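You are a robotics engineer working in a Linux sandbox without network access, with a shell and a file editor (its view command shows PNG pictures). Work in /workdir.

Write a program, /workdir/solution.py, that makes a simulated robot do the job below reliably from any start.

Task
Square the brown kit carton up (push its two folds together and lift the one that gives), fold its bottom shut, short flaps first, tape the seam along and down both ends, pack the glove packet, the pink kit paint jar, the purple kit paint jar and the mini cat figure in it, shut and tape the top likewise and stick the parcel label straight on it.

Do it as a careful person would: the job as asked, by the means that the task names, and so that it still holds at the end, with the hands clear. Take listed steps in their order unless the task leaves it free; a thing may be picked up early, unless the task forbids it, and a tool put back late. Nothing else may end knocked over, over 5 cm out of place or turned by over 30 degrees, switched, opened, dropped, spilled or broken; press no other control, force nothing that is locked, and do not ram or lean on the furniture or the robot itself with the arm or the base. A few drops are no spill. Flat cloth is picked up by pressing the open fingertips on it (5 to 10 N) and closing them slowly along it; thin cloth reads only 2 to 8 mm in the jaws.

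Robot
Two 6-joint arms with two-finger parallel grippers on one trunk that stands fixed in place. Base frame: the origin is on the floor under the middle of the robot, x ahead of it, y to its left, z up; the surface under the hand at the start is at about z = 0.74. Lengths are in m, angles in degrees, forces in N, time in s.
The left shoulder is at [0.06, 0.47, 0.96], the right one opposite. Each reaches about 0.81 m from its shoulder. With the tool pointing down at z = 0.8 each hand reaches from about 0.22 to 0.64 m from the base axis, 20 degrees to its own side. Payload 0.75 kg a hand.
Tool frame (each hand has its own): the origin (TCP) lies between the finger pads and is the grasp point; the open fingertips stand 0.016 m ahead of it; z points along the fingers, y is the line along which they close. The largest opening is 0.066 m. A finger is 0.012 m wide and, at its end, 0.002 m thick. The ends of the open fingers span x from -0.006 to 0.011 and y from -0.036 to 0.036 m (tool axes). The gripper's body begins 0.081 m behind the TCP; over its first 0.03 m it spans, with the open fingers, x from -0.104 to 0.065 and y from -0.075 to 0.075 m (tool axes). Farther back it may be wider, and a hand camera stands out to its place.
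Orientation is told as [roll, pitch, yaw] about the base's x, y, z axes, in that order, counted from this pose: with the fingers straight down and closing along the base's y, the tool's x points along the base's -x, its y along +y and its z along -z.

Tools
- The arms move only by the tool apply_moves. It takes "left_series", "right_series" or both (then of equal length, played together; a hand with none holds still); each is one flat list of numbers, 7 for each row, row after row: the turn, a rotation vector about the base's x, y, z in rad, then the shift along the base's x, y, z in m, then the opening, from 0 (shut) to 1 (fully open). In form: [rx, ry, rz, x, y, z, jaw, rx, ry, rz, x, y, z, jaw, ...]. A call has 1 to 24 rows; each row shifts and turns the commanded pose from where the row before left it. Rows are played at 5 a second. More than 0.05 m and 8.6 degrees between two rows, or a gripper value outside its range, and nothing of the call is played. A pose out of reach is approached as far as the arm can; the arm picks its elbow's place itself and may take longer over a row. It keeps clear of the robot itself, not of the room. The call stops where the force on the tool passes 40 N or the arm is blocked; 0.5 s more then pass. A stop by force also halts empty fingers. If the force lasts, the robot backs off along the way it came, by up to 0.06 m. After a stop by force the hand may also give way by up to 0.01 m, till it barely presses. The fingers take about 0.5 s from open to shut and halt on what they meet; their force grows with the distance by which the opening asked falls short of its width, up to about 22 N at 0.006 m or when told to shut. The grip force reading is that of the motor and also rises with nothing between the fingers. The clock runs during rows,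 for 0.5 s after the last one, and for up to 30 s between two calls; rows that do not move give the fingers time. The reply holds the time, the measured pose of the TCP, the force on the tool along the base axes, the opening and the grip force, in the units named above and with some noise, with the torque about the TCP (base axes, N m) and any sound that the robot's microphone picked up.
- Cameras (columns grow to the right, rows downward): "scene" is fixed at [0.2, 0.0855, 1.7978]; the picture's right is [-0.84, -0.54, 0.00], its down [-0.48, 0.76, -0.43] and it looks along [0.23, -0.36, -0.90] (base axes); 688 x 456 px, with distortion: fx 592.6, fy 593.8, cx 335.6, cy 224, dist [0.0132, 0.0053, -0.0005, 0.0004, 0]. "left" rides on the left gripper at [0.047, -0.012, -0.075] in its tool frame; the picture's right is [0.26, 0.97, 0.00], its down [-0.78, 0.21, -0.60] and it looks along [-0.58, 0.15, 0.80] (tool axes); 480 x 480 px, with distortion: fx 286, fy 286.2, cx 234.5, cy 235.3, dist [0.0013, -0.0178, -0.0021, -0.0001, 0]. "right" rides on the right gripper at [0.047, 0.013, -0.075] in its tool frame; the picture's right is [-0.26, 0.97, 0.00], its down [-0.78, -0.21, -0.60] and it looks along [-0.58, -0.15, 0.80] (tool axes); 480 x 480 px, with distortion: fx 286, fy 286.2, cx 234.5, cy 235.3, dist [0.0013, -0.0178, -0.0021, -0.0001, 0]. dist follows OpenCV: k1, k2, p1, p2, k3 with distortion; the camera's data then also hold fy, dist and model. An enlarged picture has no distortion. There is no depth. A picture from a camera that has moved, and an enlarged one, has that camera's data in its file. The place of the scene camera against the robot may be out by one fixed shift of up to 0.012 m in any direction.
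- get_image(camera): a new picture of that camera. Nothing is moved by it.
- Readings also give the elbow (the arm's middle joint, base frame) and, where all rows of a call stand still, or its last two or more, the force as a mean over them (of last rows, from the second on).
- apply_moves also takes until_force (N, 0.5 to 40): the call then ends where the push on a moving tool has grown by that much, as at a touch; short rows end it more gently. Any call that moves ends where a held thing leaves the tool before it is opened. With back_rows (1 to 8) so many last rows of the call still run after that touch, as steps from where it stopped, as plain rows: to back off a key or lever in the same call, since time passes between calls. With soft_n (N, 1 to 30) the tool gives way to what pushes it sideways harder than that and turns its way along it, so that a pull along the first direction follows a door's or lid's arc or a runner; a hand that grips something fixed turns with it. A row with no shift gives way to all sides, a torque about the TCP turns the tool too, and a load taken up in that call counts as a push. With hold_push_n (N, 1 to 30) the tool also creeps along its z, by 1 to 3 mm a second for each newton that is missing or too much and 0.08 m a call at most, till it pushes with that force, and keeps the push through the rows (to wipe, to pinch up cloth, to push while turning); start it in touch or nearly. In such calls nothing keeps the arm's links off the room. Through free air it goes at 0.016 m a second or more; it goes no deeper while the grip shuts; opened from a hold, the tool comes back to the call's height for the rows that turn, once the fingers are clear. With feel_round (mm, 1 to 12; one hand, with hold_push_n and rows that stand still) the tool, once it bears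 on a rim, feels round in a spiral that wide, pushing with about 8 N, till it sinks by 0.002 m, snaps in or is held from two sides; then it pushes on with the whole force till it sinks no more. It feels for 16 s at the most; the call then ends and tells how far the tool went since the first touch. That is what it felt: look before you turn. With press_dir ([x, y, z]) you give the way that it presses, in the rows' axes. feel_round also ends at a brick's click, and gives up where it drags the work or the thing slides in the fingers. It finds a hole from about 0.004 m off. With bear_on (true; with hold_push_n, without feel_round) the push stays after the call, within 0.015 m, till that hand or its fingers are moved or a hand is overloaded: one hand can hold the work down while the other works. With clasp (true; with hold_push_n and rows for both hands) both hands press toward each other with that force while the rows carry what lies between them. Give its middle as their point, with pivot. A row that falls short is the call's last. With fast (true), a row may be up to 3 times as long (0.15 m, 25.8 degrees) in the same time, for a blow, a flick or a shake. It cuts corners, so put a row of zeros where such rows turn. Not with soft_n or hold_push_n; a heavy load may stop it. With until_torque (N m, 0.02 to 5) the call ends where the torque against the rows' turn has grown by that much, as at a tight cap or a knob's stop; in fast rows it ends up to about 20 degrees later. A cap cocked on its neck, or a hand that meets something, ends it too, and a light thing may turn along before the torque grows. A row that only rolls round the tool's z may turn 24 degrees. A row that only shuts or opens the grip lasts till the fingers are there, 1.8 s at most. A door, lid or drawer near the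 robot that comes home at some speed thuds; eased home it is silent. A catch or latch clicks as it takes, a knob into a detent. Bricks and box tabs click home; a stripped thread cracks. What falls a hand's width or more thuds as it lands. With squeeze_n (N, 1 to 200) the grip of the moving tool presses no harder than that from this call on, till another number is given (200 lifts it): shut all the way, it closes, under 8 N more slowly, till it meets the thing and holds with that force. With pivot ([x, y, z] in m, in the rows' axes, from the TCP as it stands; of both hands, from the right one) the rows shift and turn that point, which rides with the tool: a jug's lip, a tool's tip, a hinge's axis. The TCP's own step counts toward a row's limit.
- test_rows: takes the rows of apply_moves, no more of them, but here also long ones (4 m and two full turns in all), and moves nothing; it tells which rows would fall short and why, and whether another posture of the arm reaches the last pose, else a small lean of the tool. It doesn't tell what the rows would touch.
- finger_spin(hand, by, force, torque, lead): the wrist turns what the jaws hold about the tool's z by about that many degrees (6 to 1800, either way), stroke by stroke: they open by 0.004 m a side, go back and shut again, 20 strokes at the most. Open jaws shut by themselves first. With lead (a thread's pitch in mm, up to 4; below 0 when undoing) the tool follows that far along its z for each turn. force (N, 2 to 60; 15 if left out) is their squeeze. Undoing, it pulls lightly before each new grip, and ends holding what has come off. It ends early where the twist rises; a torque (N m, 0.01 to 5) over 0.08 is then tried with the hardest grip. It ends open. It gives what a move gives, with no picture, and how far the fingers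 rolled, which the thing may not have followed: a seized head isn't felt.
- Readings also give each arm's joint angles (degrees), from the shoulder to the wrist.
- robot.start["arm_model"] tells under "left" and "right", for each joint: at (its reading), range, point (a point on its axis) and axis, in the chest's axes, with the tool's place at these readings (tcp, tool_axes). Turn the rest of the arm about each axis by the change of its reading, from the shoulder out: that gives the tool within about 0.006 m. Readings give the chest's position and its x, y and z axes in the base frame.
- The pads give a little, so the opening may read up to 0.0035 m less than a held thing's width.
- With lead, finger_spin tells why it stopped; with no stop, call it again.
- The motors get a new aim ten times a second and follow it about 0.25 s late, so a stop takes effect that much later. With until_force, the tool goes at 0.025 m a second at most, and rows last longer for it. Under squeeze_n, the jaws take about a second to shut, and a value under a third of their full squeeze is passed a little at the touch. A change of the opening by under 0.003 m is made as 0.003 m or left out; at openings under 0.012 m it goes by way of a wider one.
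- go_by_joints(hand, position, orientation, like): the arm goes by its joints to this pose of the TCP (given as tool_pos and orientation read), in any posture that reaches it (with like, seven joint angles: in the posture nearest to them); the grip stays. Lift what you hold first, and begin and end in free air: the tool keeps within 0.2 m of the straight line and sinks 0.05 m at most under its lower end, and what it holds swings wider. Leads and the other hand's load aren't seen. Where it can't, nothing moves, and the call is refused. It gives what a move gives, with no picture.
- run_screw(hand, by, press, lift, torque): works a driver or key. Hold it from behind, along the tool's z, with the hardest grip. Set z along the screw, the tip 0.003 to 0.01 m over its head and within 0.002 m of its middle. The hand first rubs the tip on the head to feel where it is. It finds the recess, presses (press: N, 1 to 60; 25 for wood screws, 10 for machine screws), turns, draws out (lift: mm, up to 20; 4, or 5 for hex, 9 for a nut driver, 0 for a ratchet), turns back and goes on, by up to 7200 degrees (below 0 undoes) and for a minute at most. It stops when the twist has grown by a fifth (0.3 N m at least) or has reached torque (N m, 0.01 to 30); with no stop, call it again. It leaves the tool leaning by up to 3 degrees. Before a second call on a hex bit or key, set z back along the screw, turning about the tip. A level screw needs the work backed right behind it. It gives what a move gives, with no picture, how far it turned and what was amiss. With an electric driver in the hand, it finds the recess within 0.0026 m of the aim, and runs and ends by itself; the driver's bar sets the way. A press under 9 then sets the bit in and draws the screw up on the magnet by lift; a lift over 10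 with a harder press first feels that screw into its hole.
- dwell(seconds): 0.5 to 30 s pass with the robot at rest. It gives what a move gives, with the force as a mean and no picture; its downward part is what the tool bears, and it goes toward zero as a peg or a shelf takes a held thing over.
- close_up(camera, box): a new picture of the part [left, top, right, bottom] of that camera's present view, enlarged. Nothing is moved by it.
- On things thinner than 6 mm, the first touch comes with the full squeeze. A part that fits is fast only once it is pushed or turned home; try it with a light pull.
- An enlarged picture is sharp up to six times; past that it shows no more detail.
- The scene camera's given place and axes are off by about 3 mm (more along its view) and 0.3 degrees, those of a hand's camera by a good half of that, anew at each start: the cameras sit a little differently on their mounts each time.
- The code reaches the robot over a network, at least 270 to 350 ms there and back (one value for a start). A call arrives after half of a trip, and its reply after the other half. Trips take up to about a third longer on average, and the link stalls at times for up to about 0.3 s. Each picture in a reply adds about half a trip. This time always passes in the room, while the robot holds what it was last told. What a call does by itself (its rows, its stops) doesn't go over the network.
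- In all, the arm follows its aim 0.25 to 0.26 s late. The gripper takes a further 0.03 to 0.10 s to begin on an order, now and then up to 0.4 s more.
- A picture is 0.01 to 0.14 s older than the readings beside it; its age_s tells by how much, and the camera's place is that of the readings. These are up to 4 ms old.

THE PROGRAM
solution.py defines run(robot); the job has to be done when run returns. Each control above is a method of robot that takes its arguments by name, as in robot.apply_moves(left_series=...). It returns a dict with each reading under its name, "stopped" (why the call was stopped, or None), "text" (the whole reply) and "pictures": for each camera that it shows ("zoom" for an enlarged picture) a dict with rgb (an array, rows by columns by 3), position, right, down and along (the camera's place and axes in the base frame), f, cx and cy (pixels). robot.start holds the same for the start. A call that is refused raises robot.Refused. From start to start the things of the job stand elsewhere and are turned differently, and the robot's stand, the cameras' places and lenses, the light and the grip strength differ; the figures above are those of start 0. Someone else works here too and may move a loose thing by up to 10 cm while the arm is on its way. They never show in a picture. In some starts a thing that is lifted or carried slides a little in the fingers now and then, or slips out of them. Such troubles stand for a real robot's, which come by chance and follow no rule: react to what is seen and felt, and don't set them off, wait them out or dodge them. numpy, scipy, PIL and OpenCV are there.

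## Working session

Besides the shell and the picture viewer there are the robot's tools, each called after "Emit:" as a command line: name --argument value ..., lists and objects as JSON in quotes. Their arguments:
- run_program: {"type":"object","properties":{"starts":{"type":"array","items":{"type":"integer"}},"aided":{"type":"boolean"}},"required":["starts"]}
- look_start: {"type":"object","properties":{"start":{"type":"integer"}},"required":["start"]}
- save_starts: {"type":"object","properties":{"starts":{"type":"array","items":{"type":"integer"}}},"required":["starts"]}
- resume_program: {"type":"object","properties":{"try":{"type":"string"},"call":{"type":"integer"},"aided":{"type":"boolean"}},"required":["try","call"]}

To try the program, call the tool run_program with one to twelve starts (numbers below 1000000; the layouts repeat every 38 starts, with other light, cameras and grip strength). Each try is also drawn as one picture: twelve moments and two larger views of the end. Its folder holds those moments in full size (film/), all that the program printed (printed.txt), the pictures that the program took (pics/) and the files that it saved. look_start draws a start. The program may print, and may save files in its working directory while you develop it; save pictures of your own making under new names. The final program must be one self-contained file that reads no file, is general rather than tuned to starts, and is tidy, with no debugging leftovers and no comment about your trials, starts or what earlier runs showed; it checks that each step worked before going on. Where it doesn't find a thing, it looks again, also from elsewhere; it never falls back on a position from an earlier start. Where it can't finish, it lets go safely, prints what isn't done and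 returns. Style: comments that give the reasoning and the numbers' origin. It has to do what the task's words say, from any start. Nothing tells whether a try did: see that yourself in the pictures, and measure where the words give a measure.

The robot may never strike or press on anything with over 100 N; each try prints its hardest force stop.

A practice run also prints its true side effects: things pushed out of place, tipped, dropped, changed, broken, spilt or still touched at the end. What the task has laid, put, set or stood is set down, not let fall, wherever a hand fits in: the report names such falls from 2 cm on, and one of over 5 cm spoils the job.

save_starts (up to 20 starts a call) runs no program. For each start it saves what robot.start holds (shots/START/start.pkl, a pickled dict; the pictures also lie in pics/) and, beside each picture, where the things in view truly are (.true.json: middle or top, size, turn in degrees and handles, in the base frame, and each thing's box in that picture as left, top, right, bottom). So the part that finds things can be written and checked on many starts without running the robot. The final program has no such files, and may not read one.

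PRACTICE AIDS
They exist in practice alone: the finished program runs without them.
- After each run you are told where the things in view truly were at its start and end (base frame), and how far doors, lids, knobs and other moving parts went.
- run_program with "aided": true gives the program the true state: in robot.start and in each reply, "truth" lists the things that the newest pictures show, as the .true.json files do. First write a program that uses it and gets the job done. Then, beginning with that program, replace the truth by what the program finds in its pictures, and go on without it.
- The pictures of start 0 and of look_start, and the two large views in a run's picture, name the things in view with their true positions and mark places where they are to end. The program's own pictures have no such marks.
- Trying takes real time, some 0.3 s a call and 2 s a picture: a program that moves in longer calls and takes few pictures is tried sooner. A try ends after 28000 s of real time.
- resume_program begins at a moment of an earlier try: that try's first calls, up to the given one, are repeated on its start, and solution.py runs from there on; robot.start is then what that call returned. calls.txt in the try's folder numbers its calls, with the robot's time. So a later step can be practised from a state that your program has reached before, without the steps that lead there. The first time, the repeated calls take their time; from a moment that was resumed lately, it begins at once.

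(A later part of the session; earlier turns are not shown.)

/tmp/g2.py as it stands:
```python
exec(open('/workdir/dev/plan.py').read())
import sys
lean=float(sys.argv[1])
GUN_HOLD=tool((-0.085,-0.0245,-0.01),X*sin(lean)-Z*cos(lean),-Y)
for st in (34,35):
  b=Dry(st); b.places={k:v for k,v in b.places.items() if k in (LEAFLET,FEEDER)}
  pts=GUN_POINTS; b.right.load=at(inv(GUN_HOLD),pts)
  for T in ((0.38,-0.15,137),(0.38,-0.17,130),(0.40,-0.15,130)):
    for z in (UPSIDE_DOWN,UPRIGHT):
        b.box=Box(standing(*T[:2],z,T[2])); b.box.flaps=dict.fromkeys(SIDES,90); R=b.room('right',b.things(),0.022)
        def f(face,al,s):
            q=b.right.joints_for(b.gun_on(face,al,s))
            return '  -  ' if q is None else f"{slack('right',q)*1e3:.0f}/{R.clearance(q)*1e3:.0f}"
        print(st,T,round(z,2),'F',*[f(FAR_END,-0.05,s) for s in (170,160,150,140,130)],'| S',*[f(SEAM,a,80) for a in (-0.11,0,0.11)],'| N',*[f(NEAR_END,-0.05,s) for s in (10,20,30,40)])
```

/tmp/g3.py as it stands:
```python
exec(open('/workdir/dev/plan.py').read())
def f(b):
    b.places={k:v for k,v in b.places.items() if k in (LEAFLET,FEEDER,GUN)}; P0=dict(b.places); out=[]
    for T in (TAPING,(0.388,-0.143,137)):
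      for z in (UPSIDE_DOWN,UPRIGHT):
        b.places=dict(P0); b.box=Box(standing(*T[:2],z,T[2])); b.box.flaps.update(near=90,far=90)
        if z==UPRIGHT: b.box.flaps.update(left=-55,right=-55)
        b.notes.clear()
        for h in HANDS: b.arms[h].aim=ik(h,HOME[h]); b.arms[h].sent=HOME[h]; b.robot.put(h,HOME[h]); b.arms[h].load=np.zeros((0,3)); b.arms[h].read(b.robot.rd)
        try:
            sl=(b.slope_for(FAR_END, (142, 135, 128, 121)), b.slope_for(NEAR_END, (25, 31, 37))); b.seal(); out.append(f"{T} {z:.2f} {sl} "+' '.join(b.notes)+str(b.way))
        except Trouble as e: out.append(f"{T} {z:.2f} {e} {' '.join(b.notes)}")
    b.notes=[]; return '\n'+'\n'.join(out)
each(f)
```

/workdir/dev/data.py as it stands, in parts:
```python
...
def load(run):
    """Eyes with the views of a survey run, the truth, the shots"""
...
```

```bash
cd /workdir; cat src/i_tape.py src/j_open.py
```

```text
# ---------------------------------------------------------------- taping
# The gun's frame lies in the middle of its roll: x points to its head, and z is up as it lies
# on the table. Its measures are from close-ups. The fingers lean by 45 degrees, so that a
# longer part of their pads bears on the handle and the gun doesn't droop. The hand's camera is
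# toward the roll: that way the wrist can turn the gun from one end of the carton to the other.

ROLLER, ROLLER_RADIUS, HANDLE = vec(0.105, -0.06, 0), 0.012, 0.022
GUN_HOLD = tool((-0.083, -0.0245, -0.01), X - Z, -Y)
RING = np.array([[cos(a), sin(a), 0] for a in range(0, 360, 12)])
GUN_POINTS = np.vstack([ring + z * Z for z in (-0.029, 0, 0.029) for ring in (0.054 * RING, ROLLER + 0.012 * RING[::3])]
                       + [np.linspace((-0.06, y, z), (-0.187, y, z), 10) for y in (-0.035, -0.012) for z in (-0.015, 0.015)]
                       + [np.linspace((0.04, -0.01, z), (0.094, -0.033, z), 5) for z in (-0.029, 0.029)])
# The faces that the tape runs over: where the roller's axle is at the end's upper edge or the
# seam's middle, the way along the face, and its outward normal.
END = -(LENGTH / 2 + BOARD + ROLLER_RADIUS) * X, Z, -X
SEAM = (BOARD + ROLLER_RADIUS) * Z, X, Z
# The loose tape between the roll and the roller, 48 mm wide, and the table on either side of it.
LOOSE_TAPE = [('orange', weight, np.vstack([np.linspace((0.07, -0.003, z), (0.11, -0.048, z), 15) for z in np.r_[zs, -zs]]))
              for weight, zs in ((1, np.arange(0.001, 0.024, 0.002)), (-1, np.arange(0.025, 0.04, 0.002)))]
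UPRIGHT_GUN = 80  # at this slope the fingers are right over the roller


class Taper(Packer):
    gun_home = None  # where the gun has to go back to, while it is away from there

    def take_gun(self):
        if GUN not in self.places:  # it has slipped out of the fingers
            self.places[GUN] = self.gun_lost
            self.find_again(GUN)
        for _ in range(4):
            self.travel('right', shifted(self.places[GUN] @ GUN_HOLD, 0.07 * Z), self.around([GUN]), 0.05)
            self.settle('right')
            if self.check_place('right', GUN) is None:
                continue
            T = self.places[GUN] @ GUN_HOLD
            self.move({'right': shifted(T, 0.05 * Z)})
            self.settle('right')
            if self.descend('right', T):
                self.grip('right', 0.028, rest=1)
                self.grip('right', 0, rest=3, squeeze_n=200)
                if self.shift('right', 0.08 * Z) and abs(self.right.width - HANDLE) < 0.004:
                    place, self.hold = self.places.pop(GUN), turned(GUN_HOLD, Y, -3)
                    self.gun_home = place if self.gun_home is None else self.gun_home
                    self.right.load = at(inv(GUN_HOLD), GUN_POINTS)
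                    return
                self.move({'right': T}, speed=0.05)
            self.grip('right', 0.05, rest=2)
            self.move({'right': shifted(T, 0.08 * Z)})
        raise Trouble('the tape gun cannot be picked up')

    def sight_gun(self):
        """The gun droops in the jaws by 1 to 6 degrees as it is lifted, and each degree takes its
        roller 3 mm aside. Held at the far end, it mostly shows that to the scene camera."""
        view = self.look_down(at(self.right.tcp @ inv(self.hold), ROLLER), 0.12)
        holds = [turned(GUN_HOLD, Y, droop) for droop in np.arange(-20, 10, 0.25)]
        scores = [likeness([view], LOOSE_TAPE, self.right.tcp @ inv(hold))[0] for hold in holds]
        if max(scores) > 0.35:
            self.hold = holds[np.argmax(scores)]
            self.right.load = at(inv(self.hold), GUN_POINTS)
        return max(scores)

    def check_gun(self):
        if self.right.width < 0.015:
            self.right.load = np.zeros((0, 3))
            place = self.right.tcp @ inv(self.hold)
            self.gun_lost = standing(*place[:2, 3], self.gun_home[2, 3], heading(place[:3, 0]))
            raise Trouble('the tape gun has slipped out of the fingers')

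    def return_gun(self):
        T = self.gun_home @ self.hold
        self.travel('right', shifted(T, 0.07 * Z), self.around())
        self.check_gun()
        self.settle('right')
        self.move({'right': shifted(T, -0.002 * Z)}, speed=0.04)
        self.grip('right', 0.05, rest=2)
        self.right.load = np.zeros((0, 3))
        self.places[GUN], self.gun_home = self.gun_home, None
        self.shift('right', 0.07 * Z)

    def withdraw(self):
        if len(self.right.load) and self.gun_home is not None:
            self.move({'right': shifted(self.right.tcp, 0.06 * Z)}, speed=0.06)
            self.let_go('left')
            self.go_home('left')
            self.return_gun()
        super().withdraw()

    def hold_seam(self):
        """Presses both long flaps shut near their near end, with one finger on each."""
        box, axes = self.box, self.box.frame[:3, :3]

        def tips(angle):
            return box.on_flap('left', angle, 0.058, -0.06), box.on_flap('right', angle, 0.058, 0.06)

        def place(lean, sign, angle, rise=0.0):
            return fingers(np.mean(tips(angle), 0) + rise * Z, -axes @ (Z + X * tan(lean)), sign * axes @ Y)

        way = self.best('left', lambda *way: [place(*way, 50, 0.03), place(*way, 90)],
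                        product((30, 40, 46), (1, -1)), self.around(SIDES), 0.05)
        self.travel('left', place(*way, 50, 0.03), self.around(), 0.064)
        self.settle('left')
        for angle, rise in ((53, 0), (65, 0), (78, 0), (90, 0), (90, -0.015)):
            self.move({'left': place(*way, angle, rise)}, speed=0.05, jaws={'left': norm(np.subtract(*tips(angle))) - 0.002})
        box.flaps.update(left=90, right=90)

    def gun_on(self, face, along, slope, off=0.0):
        """The tool's pose with the roller that far along a face and off it; slope is the angle by
        which the handle rises from the direction of the near end."""
        origin, way, out = face
        handle = X * cos(slope) + Z * sin(slope)
        R = np.column_stack([-handle, np.cross(handle, Y), Y])
        return self.box.frame @ pose(origin + way * along + out * off - R @ ROLLER, R) @ self.hold

    def roll(self, face, along, slope, off):
        """Goes there, makes up for the lag along the face and gives the sounds that were heard."""
        T = self.gun_on(face, along, slope, off)
        self.move({'right': shifted(T, self.extra)}, speed=0.06)
        self.check_gun()
        self.short = at(T @ inv(self.hold), ROLLER) - at(self.right.tcp @ inv(self.hold), ROLLER)
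        out = self.box.frame[:3, :3] @ face[2]
        self.extra = self.extra + 0.6 * (self.short - out * (out @ self.short) * (off < 0.01))
        self.extra *= min(1, 0.015 / max(norm(self.extra), 1e-9))
        sounds, self.heard = self.heard, []
        return sounds

    def tape_up(self, slope):
        """Tapes up the end, which takes three rips, and round its edge. The gun yields downward
        under the push, by about as much as it is pressed, so the stroke may have to go on high."""
        for press in (0.018, 0.023, 0.028):
            rips = 0
            self.roll(END, -0.052, slope, 0.015)
            for along in np.arange(-0.052, press + 0.01, 0.007):
                for sound in self.roll(END, along, slope, -press):
                    rips = rips + 1 if sound == 'rip' else 0
                if rips >= 3:
                    self.roll(END, along + 0.02, slope, -press)
                    self.roll(END, along + 0.048, slope, -0.008)
                    return
            self.roll(END, 0.045, slope, 0.02)
        raise Trouble('the tape does not stick to the end of the carton')

    def tape_seam(self, start, end):
        """Rolls along with the hand held 10 mm off its aim, which is 5 to 15 N. Where the tape snaps
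        or stays silent, it goes back and presses harder; such a patch has a snap of its own."""
        for patch, bearing in enumerate((0.01, 0.012, 0.014)):
            good, press = start, bearing - 0.002
            for along in np.r_[start, np.linspace(start, end, int((end - start) / 0.009) + 2)]:
                sounds = self.roll(SEAM, along, UPRIGHT_GUN, -press)
                press = np.clip(press + 0.7 * (bearing + self.short[2]), bearing - 0.005, bearing + 0.006)
                if along > good + 0.04 or 'snap' in sounds and not (patch and along < start + 0.01):
                    break
                good = along if sounds else good
            else:
                return
            start = max(good - 0.035, -0.108)
            self.shift('right', 0.028 * Z)
            self.roll(SEAM, start, UPRIGHT_GUN, 0.012)
        raise Trouble('the tape does not stick to the seam')

    def tape(self):
        """Lays one strip up the far end and along the seam. Its way is checked by ear: it rips once
        for each 2 cm that stick, and snaps where it starts anew after a gap."""
        def room(slope):
            path = [self.gun_on(END, along, slope) for along in (0.02, -0.055)]
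            return self.rate('right', [path], self.things(), self.right.width, [self.homes['left']], 0.012)[0]

        # The flatter the gun points at the wall, the less the push turns it in the jaws.
        slope, self.extra = max((142, 135, 128, 121), key=room), np.zeros(3)
        self.travel('right', self.gun_on(END, -0.052, slope, 0.025), self.around())
        self.check_gun()
        self.settle('right')
        self.sight_gun()
        self.hold_seam()
        self.heard = []
        self.tape_up(slope)
        self.roll(SEAM, -0.1, 110, 0.025)
        self.roll(SEAM, -0.099, UPRIGHT_GUN, 0.012)
        self.tape_seam(-0.099, -0.01)
        # The tape and the roller now hold the flaps, and the left hand can give up the seam.
        self.back_off('left', by=0.05)
        self.go_home('left')
        self.tape_seam(-0.01, 0.1)
        self.shift('right', 0.045 * Z)  # the blade cuts the tape as the gun leaves

    def seam_taped(self):
        """On the tape the board looks lighter or redder than beside it, by 0.15 or more in all; a
        seam that has sprung open looks darker by as much."""
        def band(*ys):
            points = [[(x, sign * y, BOARD) for x in np.linspace(-0.1, 0.08, 90)] for y in ys for sign in (1, -1)]
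            colours, seen = self.overview.look_up(self.overview.colours, at(self.box.frame, np.array(points)))
            return (colours @ (1, 2, 0)).reshape(4, 9, 10).mean((0, 2)), seen.reshape(4, 9, 10).min((0, 2)) > 0.5

        (on, seen), (beside, seen_too) = band(0.013, 0.017), band(0.032, 0.036)
        steps = (on - beside)[seen & seen_too]
        if (steps < -0.08).sum() > len(steps) / 2:
            self.box.flaps.update(left=53, right=53)
        return (steps < 0.03).sum() <= 1
# ---------------------------------------------------------------- squaring the carton up
# Pushed from both folds the flat carton only tilts, so its lower layer is held down. The long flap
# below juts out 3.5 mm beyond the short one above, and the left fingertip presses on that ledge.
# The right hand pushes the other fold toward the first and lifts it. The creases spring back by
# over 50 degrees, so it goes on to where they end, at 135 degrees.

LEDGE = vec(0.12, -FLAT_HALF + 0.0015, BOARD)
SWING = (8, 16, 25, 35, 46, 58, 72, 86, 100, 112, 122, 130, 138)
FLAT_POINTS = np.vstack([border(0, FLAT_LENGTH, -FLAT_HALF, FLAT_HALF, 0.01, -0.001, 0.012), rectangle(0, FLAT_LENGTH, -0.1, 0.1, 0.01, 0.06)])
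FLAT_MIDDLE = vec(FLAT_LENGTH / 2, 0, 0)
FLAT_SPOTS = {'left': vec(0.02, -0.105, 0.008), 'right': vec(0.2, 0, FLAT_TOP)}
# The space that the flaps sweep, from 65 mm up and less the 8 mm that a hand is asked to keep.
SWEPT = pose((0.13, 0, 0.115)), (0.48, 2 * FLAT_HALF - 0.016, 0.1)
# The hand goes 25 mm lower than it is checked at, so the arms' platform is taken that much higher.
PLATFORM = shifted(FURNITURE[1][0], 0.025 * Z), FURNITURE[1][1]


class Opener(Taper):
    def on_ledge(self, frame, lean, aside, sign, out=0.0, rise=0.0):
        """The left tool, leaning away from the upper layer, with its leading corner on the ledge."""
        way = rot(Z, -aside)
        corner = LEDGE + vec(0, -out, rise) + way @ vec(0.005 * np.sign(aside), 0.002 * cos(lean), 0.002 * sin(lean))
        return frame @ fingers(corner, way @ Y * sin(lean) - Z * cos(lean), sign * Z)

    def under_wall(self, tube, lean, aside, sign, angle, radius=0.125, along=-0.07, rise=0.0):
        """The open right tool with its lower fingertip under the wall at the fold that gives. It is
        nearly in line with the ledge, so that its push doesn't turn the carton."""
        z = tube.frame[:3, :3] @ rot(Z, aside) @ (-X * sin(lean) - Z * cos(lean))
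        T = fingers(tube.on_wall(angle, radius, along) + rise * Z, z, sign * Z)
        return shifted(T, sign * T[:3, 1] * (OPENING / 2 + 0.002))

    def plan_opening(self, tube):
        """The room left by the best way for both hands, and the ways."""
        boxes, frame = self.things(), tube.frame
        pins = list(product((44, 40), (20, 0, 30, 40), (1, -1)))
        paths = [[self.on_ledge(frame, *way, out, 0.016) for out in (0, 0.024)] for way in pins]
        room, pin = self.rate('left', paths, boxes + [(frame @ SWEPT[0], SWEPT[1]), PLATFORM], enough=0.015)
        lifts = list(product((44, 36), (0, 15, -15), (1, -1)))
        paths = [[self.under_wall(tube, *way, angle) for angle in (138, 90, 45)] + [self.under_wall(tube, *way, 0, 0.172, -0.1, 0.02)]
                 for way in lifts]
        more, lift = self.rate('right', paths, boxes + [PLATFORM], OPENING, enough=0.015) if room > 0 else (-1, None)
        # Close to its shoulder the right arm is too stiff to feel for the table.
        more = min(more, (norm((at(frame, (FLAT_LENGTH + 0.025, -0.1, 0)) - SHOULDER['right'])[:2]) - 0.2) / 3)
        return (min(room, more), pins[pin], lifts[lift]) if more > 0 else (-1, None, None)

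    def swing_room(self, frame):
        """The room for the carton to swing over, and for the right fingertip on the table."""
        swept = np.vstack([FLAT_POINTS] + [np.linspace((-k, -FLAT_HALF, k), (-k, FLAT_HALF, k), 14) for k in (0.04, 0.075, 0.11)])
        return min(gap(at(frame, swept), self.things()) + 0.002, at(frame, (FLAT_LENGTH + 0.022, -0.1, 0))[0] - self.front)

    def opening_place(self):
        """The place with the most room for all that, and among equals the one with the least turn."""
        places, now = [], heading(self.box.frame[:3, 0])
        for x, y, yaw in product(np.arange(0.29, 0.385, 0.013), np.arange(-0.19, -0.07, 0.015), (now, *range(-115, -69, 7))):
            frame = standing(x, y, TABLE, yaw) @ pose(-LEDGE * vec(1, 1, 0))
            effort = 1e-4 * abs(yaw - now) + 0.002 * (yaw != now) + 0.04 * abs(y + 0.12)
            places.append((min(self.swing_room(frame), 0.025) - effort, frame))
        best = (-1, None)
        for score, frame in sorted(places, key=lambda place: -place[0]):
            if score > best[0]:
                best = max(best, (score + 2 * (self.plan_opening(Tube(frame))[0] - 0.015), frame), key=lambda place: place[0])
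        if best[1] is None:
            raise Trouble('there is no room to open the carton')
        return best[1]

    def bring_flat(self, goal):
        """One fingertip can only shift the flat carton. It is turned by two, at a place where the
        left hand reaches it."""
        start, things = self.box.frame, self.things()
        unturned = shifted(start, at(goal, FLAT_MIDDLE) - at(start, FLAT_MIDDLE))

        def merit(turning):
            stations = [start, *turning, goal]
            points = np.vstack([at(between(A, B, k / 5), FLAT_POINTS) for A, B in zip(stations, stations[1:]) for k in range(1, 6)])
            reach = max(norm((at(K, FLAT_SPOTS['left']) - SHOULDER['left'])[:2]) for K in turning)
            room = min(gap(points, things), points[:, 0].min() - self.front + 0.08, 0.02)  # it may overhang a little
            way = sum(norm((B - A)[:3, 3]) + 0.2 * (A is not B) for A, B in zip(stations, stations[1:]))
            return room - 3 * max(reach - LEFT_REACH - 0.005, 0) - 0.01 * way

        def pull(goal):
            # From a spot ahead of its middle, the carton trails straight behind.
            ahead = unit(at(inv(start) @ goal, FLAT_MIDDLE) - FLAT_MIDDLE + 1e-9) * vec(0.03, 0.045, 0)
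            self.slide({'right': FLAT_MIDDLE + ahead + FLAT_TOP * Z}, goal, rise)

        rise, self.box.angle = WIDTH * sin(self.box.angle - 2), 2  # the fingers press it flat again
        if abs(wrap(heading(goal[:3, 0]) - heading(start[:3, 0]))) < 1:
            return pull(goal)
        offsets = [vec(x, y, 0) for x, y in product(np.arange(-0.15, 0.151, 0.025), repeat=2)]
        first, second = max(((A, B) for offset in offsets for A in (start, shifted(unturned, offset))
                             for B in (goal, shifted(goal, offset))), key=merit)
        if first is not start:
            return pull(first)
        self.slide(FLAT_SPOTS, second, rise)

    def feel_table(self, side, T, width):
        """By how much higher than at T the fingertip meets the table; it ends 8 mm above it."""
        self.travel(side, shifted(T, 0.035 * Z), self.around(), width)
        self.move({side: shifted(T, 0.006 * Z)})
        self.settle(side)
        error = self.lower([side], 4, 0.035) - T[2, 3]
        self.move({side: shifted(T, (error + 0.008) * Z)})
        return error

    def pin_ledge(self, way, height):
        """Comes in at that height over the lower flap till the upper one stops it, and presses down
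        there. Gives how far over the ledge the fingertip then stands: it is 3.5 mm lower on the
        table and 7.5 mm higher on the upper flap."""
        frame = self.box.frame
        error = self.feel_table('left', self.on_ledge(frame, *way, 0.024, -BOARD), 0)
        place = lambda out, rise: self.on_ledge(frame, *way, out, rise + error)
        self.trace({'left': [place(out, height) for out in (0.02, 0.017, 0.014, 0.011, 0.008, 0.005, 0.001, -0.004, -0.008)]}, 0.012)
        self.shift('left', -Z * (height + 0.017), speed=0.03)
        _, pushed, miss = (self.left.tcp - place(0, 0))[:3, 3] @ frame[:3, :3]
        self.box.frame = frame @ pose(max(pushed - 0.003, 0) * Y)
        # It takes about 8 N to keep the carton from sliding away from the other hand.
        self.shift('left', -Z * np.clip(0.021 - self.left.lag[2], 0, 0.012), speed=0.03)
        return miss

    def lift_fold(self, way, error):
        """The fingertip doesn't fit under the fold at first and only takes it by its edge, from
        which it would slip later on. So it lifts twice, the second time from farther beneath."""
        place = lambda angle, radius, along, rise=0.0: self.under_wall(self.box, *way, angle, radius, along, rise + error)
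        self.trace({'right': [place(0, radius, -0.1, 0.003) for radius in (0.172, 0.167, 0.162)]}, 0.012)
        extra = (self.right.goal - place(0, 0.162, -0.1, 0.003))[:3, 3]
        path = [place(0, 0.142, -0.1, 0.003)] + [place(angle, 0.139, -0.1) for angle in (4, 10, 20, 32, 45)]
        if not self.move({'right': [shifted(T, extra) for T in path]}, speed=0.04, rest=12):
            return
        self.move({'right': [place(angle, 0.15, -0.1) for angle in (32, 20, 8)] + [place(6, 0.16, -0.07)]}, speed=0.06)
        self.trace({'right': [place(angle, 0.125, -0.07) for angle in SWING]}, most=0.008)
        self.call('dwell', seconds=4)
        self.box.angle = 88
        self.move({'right': [place(angle, 0.125, -0.07) for angle in (122, 105, 88, 72, 60)]}, speed=0.07)

    def opening_room(self, frame):
        return min(self.plan_opening(Tube(frame))[0], self.swing_room(frame), 0.012)

    def square_up(self):
        height, goal, slides = 0.0025, None, 0

        def step():
            nonlocal height, goal, slides
            room = self.opening_room(self.box.frame)
            if room < 0.012:
                goal = self.opening_place() if goal is None else goal
                # The longer it takes to get the carton there, the less room will do.
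                if room < max(self.opening_room(goal) - 0.002 - 0.001 * slides, 0.001):
                    slides += 1
                    return self.bring_flat(goal)
            _, pin, lift = self.plan_opening(self.box)
            error = self.feel_table('right', self.under_wall(self.box, *lift, 0, 0.175, -0.1), OPENING)
            miss = self.pin_ledge(pin, height)
            if -0.002 < miss < 0.003:
                self.lift_fold(lift, error)
            else:
                height = np.clip(height - 0.0015 * np.sign(miss), -0.001, 0.006)
            self.back_off('right')
            self.back_off('left', by=0.06)

        self.insist(step, lambda: self.box.angle > 70, 'the carton does not open', 18)

    def stand_up(self, goal):
        """Takes the upper bottom flap and stands the carton on its top flaps. The hand holds on."""
        tube, self.box = self.box, self.box.as_box()
        centre = pose(-HEIGHT / 2 * Z)
        raised = [pose((*K[:2, 3], 0.93), K[:3, :3]) for K in (self.box.frame @ centre, goal @ centre)]
        stations = [between(*raised, k / 4) @ inv(centre) for k in range(5)] + [shifted(goal, 0.012 * Z)]
        try:
            self.pinch('right', 'left', stations, (-24, -30))
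        except Trouble:
            self.box = tube
            raise
        self.drag(['right'], stations)
        self.lower(['right'])
        self.box.frame = goal
```

```bash
cd /workdir; cat src/f_sight.py; cat dev/plan.py; cat /tmp/p4.py; cat /tmp/p8.py; cat /tmp/p12.py
```

```text
# ---------------------------------------------------------------- seeing the carton
# The carton's model is fitted to the scene camera's picture: coarsely by the brown area that
# it covers, and finely by the steps in colour along those of its edges that are in sight.

CORNERS = np.array(list(product((-0.5, 0.5), repeat=3)))
# Points along the twelve edges of a box, in shares of its size.
RIMS = np.array([[np.roll((share, *ends), axis) for share in np.linspace(-0.5, 0.5, 13)]
                 for axis in range(3) for ends in product((-0.5, 0.5), repeat=2)])


def varied(box, p):
    """The carton slid by p[:3], and with p[3:] added to its angles."""
    if isinstance(box, Tube):  # the upper wall, which shows best, stays where it is
        angle = float(np.clip(box.angle + p[3], 2, 135))
        return Tube(slid(box.frame, p) @ pose(X * WIDTH * (cos(box.angle) - cos(angle))), angle)
    other = Box(slid(box.frame, p), box.skew + p[3])
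    other.flaps = {name: float(min(box.flaps[name] + more, 110 if name in ('near', 'far') else 90)) for name, more in zip(SIDES, p[4:])}
    return other


class Sight:
    """A picture made ready for that. plain marks where nothing but the carton can be brown."""

    def __init__(self, view, plain):
        self.view = view
        brown = tint(view, 'brown')
        # Glare on the tape, the print and what is packed leave holes in the brown; deep shade tells nothing.
        whole = ndimage.binary_fill_holes(ndimage.binary_closing(brown * plain > 0.4, iterations=4))
        cover = (brown - 0.5) * view.free
        cover *= np.where(cover > 0, 0.25 + 0.75 * plain, (1 - 0.8 * whole) * np.clip((view.light + 1.4) / 0.7, 0, 1))
        self.cover = cv2.resize(cover, None, fx=0.25, fy=0.25, interpolation=cv2.INTER_AREA)
        self.whole = self.cover[self.cover > 0.2].sum() + 100
        slopes = np.gradient(cv2.GaussianBlur(view.colours * vec(1, 1.5, 1.5), (0, 0), 0.7), axis=(0, 1))
        step = np.square(slopes).sum((0, -1)) * np.exp(np.minimum(view.light, 0))  # the dark is grainier
        self.steps = np.float32((step / (step + 0.04 ** 2) - 0.25) * cv2.erode(view.free, np.ones((7, 7))))

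    def area(self, parts):
        mask = np.zeros(self.cover.shape, np.uint8)
        for T, size in parts:
            hull = cv2.convexHull(np.round(4 * self.view.pixels(at(T, CORNERS * size)) - 6).astype(np.int32))
            cv2.fillConvexPoly(mask, hull, 1, shift=4)
        return (self.cover * mask).sum() / self.whole

    def lines(self, parts):
        """The pieces of the boards' edges that no board hides, as pairs of pixels."""
        points = np.vstack([at(T, RIMS[np.repeat(size, 4) > 0.01] * size) for T, size in parts])
        seen = np.ones(points.shape[:2], bool)
        for T, size in parts:
            start, way = (points - T[:3, 3]) @ T[:3, :3], (self.view.T[:3, 3] - points) @ T[:3, :3] + 1e-9
            half = (np.asarray(size) / 2 - 0.0003) * np.sign(way)
            seen &= np.maximum(((-half - start) / way).max(-1), 0) > ((half - start) / way).min(-1)
        change = np.diff(np.pad(seen, ((0, 0), (1, 1))).astype(int))
        pixels = self.view.pixels(points)
        return np.stack([pixels[change[:, :-1] > 0], pixels[change[:, 1:] < 0]], 1)

    def edges(self, parts):
        # The lines are drawn, so that edges that fall together count only once.
        mask = cv2.polylines(np.zeros(self.steps.shape, np.uint8), list(np.round(16 * self.lines(parts)).astype(np.int32)), False, 255, 2, cv2.LINE_AA, 4)
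        return cv2.multiply(self.steps, mask, dtype=cv2.CV_32F).sum() / 255 / self.view.scale / 3

    def score(self, box):
        parts = box.parts()
        return 2 * self.area(parts) + self.edges(parts)

    def believes(self, box):
        """True fits show at least 0.6 for the edges, or 1 when the carton stands."""
        return self.area(box.parts()) > 0.2 and self.edges(box.parts()) > (0.45 if isinstance(box, Tube) else 0.7)

    def fit(self, guesses, swings):
        """The best carton near any of these guesses; swings gives the angles to try for some flaps.
        A short flap that is folded hardly shows against the inside, and is left as it is."""
        free = [1] * 4 + [name in swings or abs(angle) < 15 or name in LONG and angle < 85 for name, angle in getattr(guesses[0], 'flaps', {}).items()]
        steps, spread = vec(0.003, 0.003, 1.5, 2, 4, 4, 4, 4)[:len(free)][np.flatnonzero(free)], np.eye(len(free))[np.flatnonzero(free)]
        best = lambda boxes: max(boxes, key=self.score)
        slide = lambda box, p: varied(box, np.r_[p, np.zeros(len(free) - 3)])
        guesses = guesses + [slide(box, climb(lambda p: self.area(slide(box, p).parts()), (0.024, 0.024, 8), 4)) for box in guesses]
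        guesses = [best(slide(box, (x, y, 0)) for x, y in product(np.arange(-0.018, 0.019, 0.006), repeat=2)) for box in guesses]
        box = best([slide(box, climb(lambda p: self.score(slide(box, p)), (0.004, 0.004, 3), 2)) for box in guesses])
        for scale in (1, 0.4):
            if isinstance(box, Tube):
                box = best(varied(box, (0, 0, 0, more)) for more in range(-30, 31, 2))
            elif max(box.flaps[name] for name in LONG) < 30:  # a short flap that was missed still stands
                for name in SHORT.values():
                    missed = varied(box, [0] * 4 + [(other == name) * -box.flaps[name] for other in SIDES])
                    box = missed if self.score(missed) > self.score(box) + 0.15 else box
            for name, angles in swings.items():
                box = best(varied(box, [0] * 4 + [(other == name) * (angle - box.flaps[name]) for other in SIDES]) for angle in angles)
            box = varied(box, climb(lambda p: self.score(varied(box, p @ spread)), steps * scale, 3) @ spread)
        return box


class Watcher(Eyes):
    def sight(self, view):
        plain = copy(view)
        x, y, _ = view.on_level(np.dstack(np.meshgrid(*map(np.arange, view.free.shape[::-1]))), TABLE).transpose(2, 0, 1)
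        plain.free = np.float32((x > self.front + 0.008) & (y < self.left_edge))
        for T, size in self.things():
            plain.hide(at(T, CORNERS * size), 3)
        return Sight(view, plain.free)

    def find_box(self, **swings):
        """Finds the carton near its supposed place; it looks wider if that fails, and again if it
        has moved far. swings gives the angles at which the flaps that were just folded may stand."""
        self.go_home(*HANDS)
        wider, tube = 0, isinstance(self.box, Tube)
        for _ in range(5):
            middle = at(self.box.frame, (0.15, 0, 0.03) if tube else 0 * X)
            view = self.look_down(middle, (0.27 if tube else 0.22) + 0.1 * wider)
            sight, guesses = self.sight(view), [self.box]
            if tube:
                yaws = heading(self.box.frame[:3, 0]) + np.arange(-75, 76, 5)
                flat = search([view], FLAT, TABLE, yaws, np.linalg.norm(grid(TABLE) - self.box.frame[:3, 3], axis=-1) < 0.35)
                guesses = [Tube(self.box.frame, angle) for angle in (88, 45, 2)] + [Tube(flat)]
            if wider:
                guesses += [varied(guesses[0], (0, 0, turn, 0, 0, 0, 0, 0)) for turn in (-50, -25, 25, 50)]
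            box = sight.fit(guesses, swings)
            if not sight.believes(box):
                wider += 1
                continue
            old, self.box, self.overview = self.box, box, view
            if not wider and norm((box.frame - old.frame)[:3, 3]) < 0.06:
                return
            wider = 0
        raise Trouble('the carton is not to be seen as it should stand')
"""kinematic stand-in: Dry(start) has the true layout and perfect arms"""
exec(open('/workdir/dev/lib.py').read())
import sys,traceback,copy
DB=pickle.load(open('/workdir/dev/db.pkl','rb')); FRICTION[:]=0; SAG[:]=0
class Fake:
    class Refused(Exception): pass
    def __init__(s,start):
        s.start=pickle.load(open(f'/workdir/shots/{start}/start.pkl','rb')); s.rd=dict(s.start); s.n=s.rows=0; s.cmd={}; s.hold=0.002
        for h in HANDS: s.put(h,HOME[h]); s.start.update({k:v for k,v in s.rd.items() if k!='pictures'})
    def put(s,h,T):
        q=ik(h,T); s.cmd[h]=T
        if q is not None: s.rd[h+'_joint angles']=list(np.insert(q,2,0))
        s.rd[h+'_tool_pos']=list(T[:3,3]); s.rd[h+'_orientation']=Rotation.from_matrix(T[:3,:3]@DOWN.T).as_euler('xyz',degrees=True)
    def reply(s): s.n+=1; return dict(s.rd,text='',stopped=None,pictures={})
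    def apply_moves(s,left_series=None,right_series=None,**k):
        s.rows+=len(left_series or right_series)//7
        for h,r in (('left',left_series),('right',right_series)):
            if r:
                T=s.cmd[h]
                for row in np.reshape(r,(-1,7)): T=pose(T[:3,3]+row[3:6],Rotation.from_rotvec(row[:3]).as_matrix()@T[:3,:3])
                s.put(h,T); s.rd[h+'_grip_width']=max(row[6]*0.066,s.hold if 'squeeze_n' in k or s.rd[h+'_grip_width']==s.hold else 0)
        return s.reply()
    def __getattr__(s,n): return lambda **k:s.reply()
class Dry(TOPCLASS):
    def __init__(s,start):
        F=Fake(start); st=pickle.load(open(f'/workdir/shots/{start}/start.pkl','rb')); R=copy.copy(F.start)
        s.mk=None; F.start=st; TOPCLASS.__init__(s,F)
        for h in HANDS: s.arms[h].read(F.rd); s.arms[h].restart()
        d=DB[start]; s.places=dict(d['places']); s.box=Tube(d['flat']); s.front,s.left_edge=d['edges'] or (0.25,0.42)
        s.places.setdefault(LEAFLET,standing(0.68,-0.25,TABLE,0)); s.places.setdefault(GUN,standing(0.52,-0.64,0.769,5)); s.notes=[]; s.start=start
    def ck(s,n): pass
    def lower(s,sides,*a,**k): return s.arms[list(sides)[0]].tcp[2,3]-0.006
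    def pin_ledge(s,w,h): K=s.box.frame; TOPCLASS.pin_ledge(s,w,h); s.box.frame=K; return 0
    def roll(s,face,along,slope,off):
        TOPCLASS.roll(s,face,along,slope,off); return ['rip'] if off<0 else []
    def sight_gun(s): return 1
    def match(s,*a): return 0,None
    def look_down(s,*a): pass
    def seam_taped(s): return True
    def feel_table(s,*a): TOPCLASS.feel_table(s,*a); return 0
    def check_place(s,side,name): return np.eye(4)
    def report(s,t): raise
    def unbend(s,st,fl,*a):
        TOPCLASS.unbend(s,st,fl,*a)
    def check_pinch(s,side): pass
    def find_box(s,*a,**k): s.go_home(*HANDS); return True
    def find_again(s,name): raise Trouble('find again '+name)
    def rate(s,*a,**k): s.found=TOPCLASS.rate(s,*a,**k); return s.found
    def best(s,side,make,*a,**k):
        o=TOPCLASS.best(s,side,make,*a,**k); s.rate(side,[make(*o)],*a[1:4]); s.notes.append(f"{sys._getframe(1).f_code.co_name[:6]}.{side[0]}{s.found[0]*1e3:.0f}"); s.way=o; return o
    def pick(s,side,name,T):
        s.robot.hold=SIZES[name][1]; s.notes.append(f"{side[0]}:{name[:3]}{np.degrees(np.arccos(min(1,-T[2,2]))):.0f}"); return TOPCLASS.pick(s,side,name,T)
    def take_gun(s): s.robot.hold=0.022; TOPCLASS.take_gun(s)
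    def return_gun(s): TOPCLASS.return_gun(s); s.robot.hold=0.002
    def release(s,*a): s.robot.hold=0.002; return TOPCLASS.release(s,*a)
def each(f,starts=None):
    from multiprocessing import Pool
    global _f; _f=f
    with Pool(2) as p:
        for line in p.imap(_one,starts or [int(a) for a in sys.argv[1:]] or range(38)): print(line,flush=True)
def _one(start):
    b=Dry(start); t0=time.time()
    try: r=_f(b) or ''
    except Trouble as e: r=f'TROUBLE {e} in '+'>'.join(f.name for f in traceback.extract_tb(e.__traceback__)[2:])
    return f"{start} {' '.join(b.notes)} {r} [{b.robot.n} calls {b.robot.rows} rows {time.time()-t0:.0f}s]"
def why(b,side,path,boxes,width=0.0):
    arm=b.arms[side]; out=[]
    for T in path:
        q=arm.joints_for(T)
        if q is None: out.append('ik'); continue
        R=b.room(side,[],width); pts=at(T,R.points); g=[gap(pts,[x]) for x in boxes]; k=int(np.argmin(g))
        w=R.points[np.argmin([gap(p[None],[boxes[k]]) for p in pts])]
        out.append(f"s{slack(side,q)*1e3:.0f} a{R.clearance(q)*1e3:.0f} g{g[k]*1e3:.0f}#{k-len(boxes)}{mm(w)} q{r3(q,0)}")
    return '\n   '.join(out)
def from_ck(run,name):
    b=Dry(int(run.split('start')[1])%38); st=thaw(pickle.load(open(f'/workdir/runs/{run}/ck_{name}.pkl','rb')))
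    for k in ('box','places','front','left_edge','homes'): setattr(b,k,st[k])
    for h in HANDS:
        a=b.arms[h]; s=st['arms'][h]; a.zero,a.base=s.zero,s.base; b.robot.put(h,fk(h,s.aim)); b.robot.rd[h+'_grip_width']=s.width; a.read(b.robot.rd); a.restart(); a.jaw=s.jaw
    return b
exec(open('/workdir/dev/plan.py').read())
def f(b):
    b.clear_table(); b.notes.clear()
    if b.start in (3,30,28,34,29): b.box=Tube(standing(0.35,-0.19,TABLE,-90)@pose(-LEDGE*vec(1,1,0)),80)
    else: b.square_up()
    b.notes.clear()
    for n in 'shut_bottom seal swivel flip fill shut_top seal take_label stick_label'.split(): getattr(b,n)()
    b.notes=[n for n in b.notes if ':' not in n and int(re.findall(r'-?\d+$',n)[0])<5]
each(f)
exec(open('/workdir/dev/plan.py').read())
def f(b):
    for n in list(HOLDS): b.places.pop(n)
    S=[]; sl=b.slide
    def slide(spots,goal,rise=0): S.append(len(spots)); sl(spots,goal,rise)
    b.slide=slide; b.square_up(); b.notes.clear(); G=b.box.frame
    return f"{S} {mm(b.opening_room(G))}"
each(f)
exec(open('/workdir/dev/plan.py').read())
def f(b):
    for n in list(HOLDS): b.places.pop(n)
    K=b.places[FEEDER]; G=b.places[GUN]; out=[]
    for tag,d,g in (('0',0,0),('f35',0.035,0),('f70',0.07,0),('f100',0.1,0),('gun',0,0.1),('gun+f35',0.035,0.1)):
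        b.places[FEEDER]=K@pose(-d*X); b.places[GUN]=shifted(G,-g*Y)
        try: F=b.opening_place(); out.append(f"{tag}:{b.plan_opening(Tube(F))[0]*1e3:.0f}/{b.swing_room(F)*1e3:.0f}{mm(at(F,LEDGE)[:2])}h{heading(F[:3,0]):.0f}".replace(' ',''))
        except Trouble: out.append(tag+':-')
    return f'yaw {heading(K[:3,0]):.0f} now {heading(b.box.frame[:3,0]):.0f} '+' '.join(out)
each(f)
```

```bash
cd /workdir; cat /tmp/l1.py; cat exp/g3.py; cat exp/g2.py; cat /tmp/p13.py
```

```text
exec(open('/workdir/dev/plan.py').read())
def draw(b,extra=(),label=''):
    im=np.full((420,640,3),255,np.uint8); px=lambda p:np.int32(np.c_[(0.5-np.asarray(p)[:,1])*500,(0.86-np.asarray(p)[:,0])*500])
    cv2.polylines(im,[px([(b.front,-0.8),(b.front,b.left_edge),(0.86,b.left_edge)])],False,(0,0,0),1)
    cv2.polylines(im,[px([(0.177,-0.8),(0.177,0.6)])],False,(120,120,120),1)
    for s in HANDS: cv2.circle(im,tuple(int(a) for a in px([SHOULDER[s]])[0]),int(0.61*500),(200,200,200),1)
    for T,size in b.things(): cv2.polylines(im,[cv2.convexHull(px(at(T,CORNERS*size)))],True,(0,0,200),1)
    for box,c in [(b.box,(170,100,0))]+list(extra):
        for T,size in box.parts(): cv2.polylines(im,[cv2.convexHull(px(at(T,CORNERS*size)))],True,c,1)
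    cv2.putText(im,f'{b.start} {label}',(5,25),0,0.8,(0,0,0),2); return im
if __name__=='__main__' and sys.argv[0].endswith('l1.py'): mont([draw(Dry(int(s))) for s in sys.argv[1:]],3,480)
def run(robot):
    b=Bot(robot,STATES); b.go_home(*HANDS); b.call('get_image',camera='scene')
    K=b.places[FEEDER]; log(b.now.get('label feeder'))
    path=lambda lean,turn,rise=0:[fingers(at(K,(x,0.04,-0.04))+rise*Z,-Z*cos(lean)+Y*0*sin(lean)+X*sin(lean),rot(Z,turn)@X) for x in (0.09,0.04)]
    way=b.best('right',lambda *w:path(*w)[:1],product((10,25,40),range(0,360,30)),b.around())
    P_=path(*way); b.travel('right',shifted(P_[0],0.08*Z),b.around(),0); b.move({'right':P_[0]}); b.settle('right')
    for k in range(1,9):
        b.move({'right':between(*P_,k/8)},speed=0.03); log(k,mm(b.right.lag),b.right.force,b.now.get('label feeder',{}).get('centre'))
    b.move({'right':P_[0]}); b.shift('right',0.08*Z); b.go_home(*HANDS); b.call('get_image',camera='scene'); log(b.now.get('label feeder'))
def run(robot):
    b=Bot(robot,STATES); b.steps(*ALL[:2])
exec(open('/workdir/dev/plan.py').read())
b=Dry(34); b.places={}
for yaw in (-83,-90,-97,-104,-111):
    print('yaw',yaw)
    for x in np.arange(0.30,0.385,0.013):
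        row=[]
        for y in np.arange(-0.05,-0.215,-0.02):
            frame=standing(x, y, TABLE, yaw) @ pose(-LEDGE * vec(1, 1, 0)); tube=Tube(frame)
            pins = list(product((44, 40), (20, 0, 30, 40,50), (1, -1)))
            paths = [[b.on_ledge(frame, *way, out, 0.016) for out in (0, 0.024)] for way in pins]
            room, pin = b.rate('left', paths, [(frame @ SWEPT[0], SWEPT[1]), PLATFORM], enough=0.015)
            lifts = list(product((44, 36), (0, 15, -15,30,-30), (1, -1)))
            paths = [[b.under_wall(tube, *way, angle) for angle in (138, 90, 45)] + [b.under_wall(tube, *way, 0, 0.172, -0.1, 0.02)] for way in lifts]
            more, lift = b.rate('right', paths, [PLATFORM], OPENING, enough=0.015)
            d=norm((at(frame, (FLAT_LENGTH + 0.025, -0.1, 0)) - SHOULDER['right'])[:2])
            row.append(f"{max(room,-.099)*1e3:3.0f}a{pins[pin][1] if pin is not None else 0:<2}{max(more,-.099)*1e3:3.0f}{'*' if d<0.225 else ' '}")
        print(f'{x:.3f}',' '.join(row))
```

```bash
cd /workdir; OMP_NUM_THREADS=1 python3 /tmp/l1.py 3 17 27 28 29 30 33 34 10
```

```text
(no output)
```

View /workdir/v/a.png

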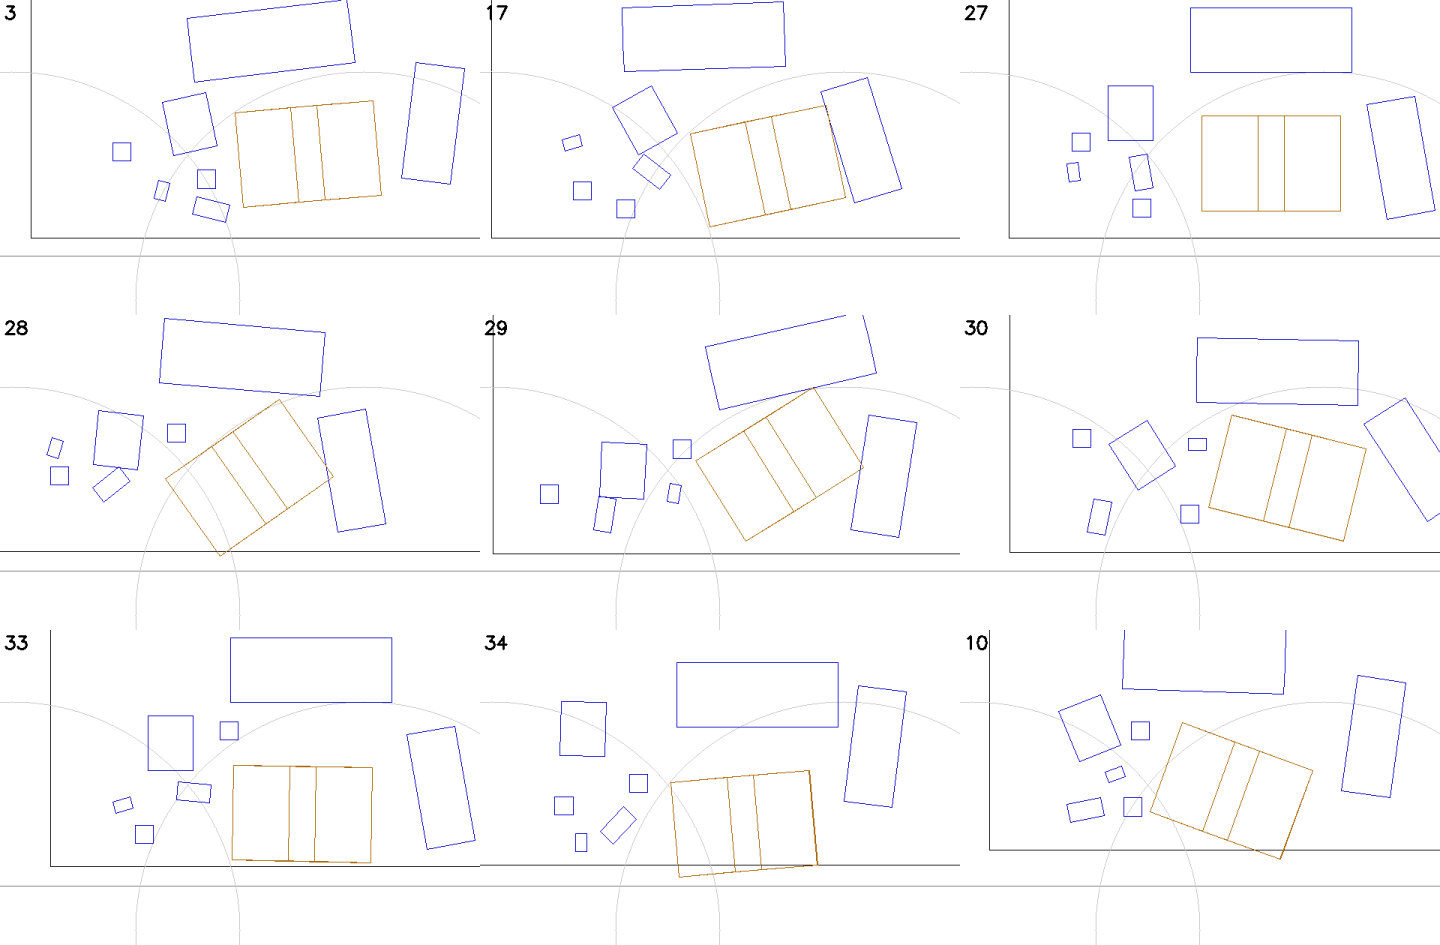

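```bash
cd /workdir; grep -l "held thing" runs/*/log.txt | head -30; for f in $(grep -l "held thing" runs/*/log.txt); do echo $f; grep "held thing" $f | cut -c1-220; done | head -70
```

```text
runs/080_start0/log.txt
runs/107_start1/log.txt
runs/108_start0/log.txt
runs/109_start0/log.txt
runs/111_start36/log.txt
runs/080_start0/log.txt
119 apply_moves !! stopped in row 18 (right hand): the held thing left the tool; the commanded pose is now the measured one ['heard: thud'] clear_table>carry>carry>travel
runs/107_start1/log.txt
85 !!  row 1 (left ): the held thing left the tool clear_table>carry>pick>grip
runs/108_start0/log.txt
108 !!  row 16 (right ): the held thing left the tool clear_table>carry>travel
runs/109_start0/log.txt
367 !!  row 1 (right ): the held thing left the tool seal>tape_end>insist>take_gun
433 !!  row 4 (right ): the held thing left the tool seal>tape_end>insist>return_gun>travel
runs/111_start36/log.txt
73 !!  row 8 (left ): the held thing left the tool clear_table>carry>travel
```

```bash
cd /workdir; ls runs/109_start0 | grep -v shot_ | head -30; tail -12 runs/109_start0/log.txt | cut -c1-220; tail -15 runs/109_start0/printed.txt | cut -c1-300
```

```text
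calls.txt
ck_clear_table.pkl
ck_shut_bottom.pkl
ck_square_up.pkl
ck_survey.pkl
cks.txt
film
film.png
log.txt
moves.txt
pics
printed.txt
rolls.txt
solution.py
431 tape  F -38,-24,-3,17 S -81,-63,-46,-28,-10,15,24,49,66,83,100 | lat,rot [-1, 0] [11, 4]
433 !!  row 4 (right ): the held thing left the tool seal>tape_end>insist>return_gun>travel
433 RETRY Trying again, as the tape gun has slipped out of the fingers. step>return_gun>check_gun
437 tape_end [348,-125] h126.8 sk2.4 n95 f91 l90 r90 n~100
482 AGAIN tape gun [683, -542, 769] ?
482 RETRY Trying again, as the right hand cannot reach [ 0.71 -0.63  0.83]. step>take_gun>travel
483 tape_end [348,-125] h126.8 sk2.4 n95 f91 l90 r90 n~100
483 RETRY Trying again, as the right hand cannot reach [ 0.71 -0.63  0.83]. step>take_gun>travel
484 tape_end [348,-125] h126.8 sk2.4 n95 f91 l90 r90 n~100
484 RETRY Trying again, as the right hand cannot reach [ 0.71 -0.63  0.83]. step>take_gun>travel
485 tape_end [348,-125] h126.8 sk2.4 n95 f91 l90 r90 n~100
TROUBLE seal_bottom Trouble('the tape does not hold') seal_bottom>seal>tape_end>insist 
```

```bash
cd /workdir; sed -n '364,370p;430,435p' runs/109_start0/calls.txt | cut -c1-260; grep -n "" runs/109_start0/log.txt | sed -n '1,40p' | cut -c1-150 | grep -E "!!|AGAIN|carry|check"; cat runs/108_start0/log.txt | cut -c1-150 | grep -E "!!|AGAIN|carry|check"; cat runs/111_start36/log.txt | cut -c1-150; ls runs | grep start0; python3 - <<'E'
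import pickle
st=pickle.load(open('shots/0/start.pkl','rb')); print([k for k in st]); print(st['text'][:1500])
E
```

```text
364 657.6 s apply_moves
365 659.4 s apply_moves
366 660.9 s apply_moves
367 662.2 s apply_moves
368 664.2 s apply_moves
369 665.2 s apply_moves
370 666.3 s apply_moves
430 744.1 s apply_moves
431 745.3 s apply_moves
432 751.2 s apply_moves
433 753.3 s apply_moves
434 754.7 s apply_moves
435 756.1 s apply_moves
12:359 check tape ok [4, 5, 1]
13:367 !!  row 1 (right ): the held thing left the tool seal>tape_end>insist>take_gun
14:372 check tape ok [4, 6, 3]
17:433 !!  row 4 (right ): the held thing left the tool seal>tape_end>insist>return_gun>travel
18:433 RETRY Trying again, as the tape gun has slipped out of the fingers. step>return_gun>check_gun
20:482 AGAIN tape gun [683, -542, 769] ?
108 !!  row 16 (right ): the held thing left the tool clear_table>carry>travel
174 AGAIN pink jar [376, 5, 765] [-2, -4]
174 carry right pink False [304, 40, 765] lean 24
flat [431, -16, 740] h-94.6 a2.0 gauge [1, -3, 0] 0.1 edges 0.276 0.516 labe[1, -1, 0] tape[-1, 1, 3] pink[2, -1] purp[1, -1] glov[2, -1, 0] cat [1, -
73 !!  row 8 (left ): the held thing left the tool clear_table>carry>travel
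92 AGAIN purple jar [613, 420, 765] [3, -2]
92 carry left purp False [520, 450, 765] lean 8
080_start0
103_start0
107_start0
108_start0
109_start0
110_start0
['stopped', 'text', 't', 'left_tool_pos', 'left_orientation', 'left_wrist_force', 'left_wrist_torque', 'left_grip_width', 'left_finger_force', 'left_joint angles', 'left_elbow', 'right_tool_pos', 'right_orientation', 'right_wrist_force', 'right_wrist_torque', 'right_grip_width', 'right_finger_force', 'right_joint angles', 'right_elbow', 'chest position', 'chest axes', 'pictures', 'arm_model']
t: 0.0
left_tool_pos: [0.3507, 0.0476, 0.974]
left_orientation: [0.7, 0.5, -0.2]
left_wrist_force: [0.0, -1.3, 1.3]
left_wrist_torque: [0.05, 0.04, 0.0]
left_grip_width: 0.0659
left_finger_force: 0.0
left_joint angles: [55.5, 33.6, 0.0, 56.9, 0.0, 90.3, 55.3]
left_elbow: [0.182, 0.292, 1.177]
right_tool_pos: [0.3494, -0.2302, 1.083]
right_orientation: [-0.4, 0.5, 0.1]
right_wrist_force: [0.2, 0.7, -0.4]
right_wrist_torque: [0.0, 0.02, 0.0]
right_grip_width: 0.0659
right_finger_force: 0.1
right_joint angles: [39.6, 3.8, 0.0, 80.9, 0.0, 95.9, 39.5]
right_elbow: [0.1209, -0.4191, 1.2549]
chest position: [-0.0002, 0.0, 0.96]
chest axes: [[1.0, -0.0002, 0.0], [0.0002, 1.0, 0.0], [0.0, 0.0, 1.0]]
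```

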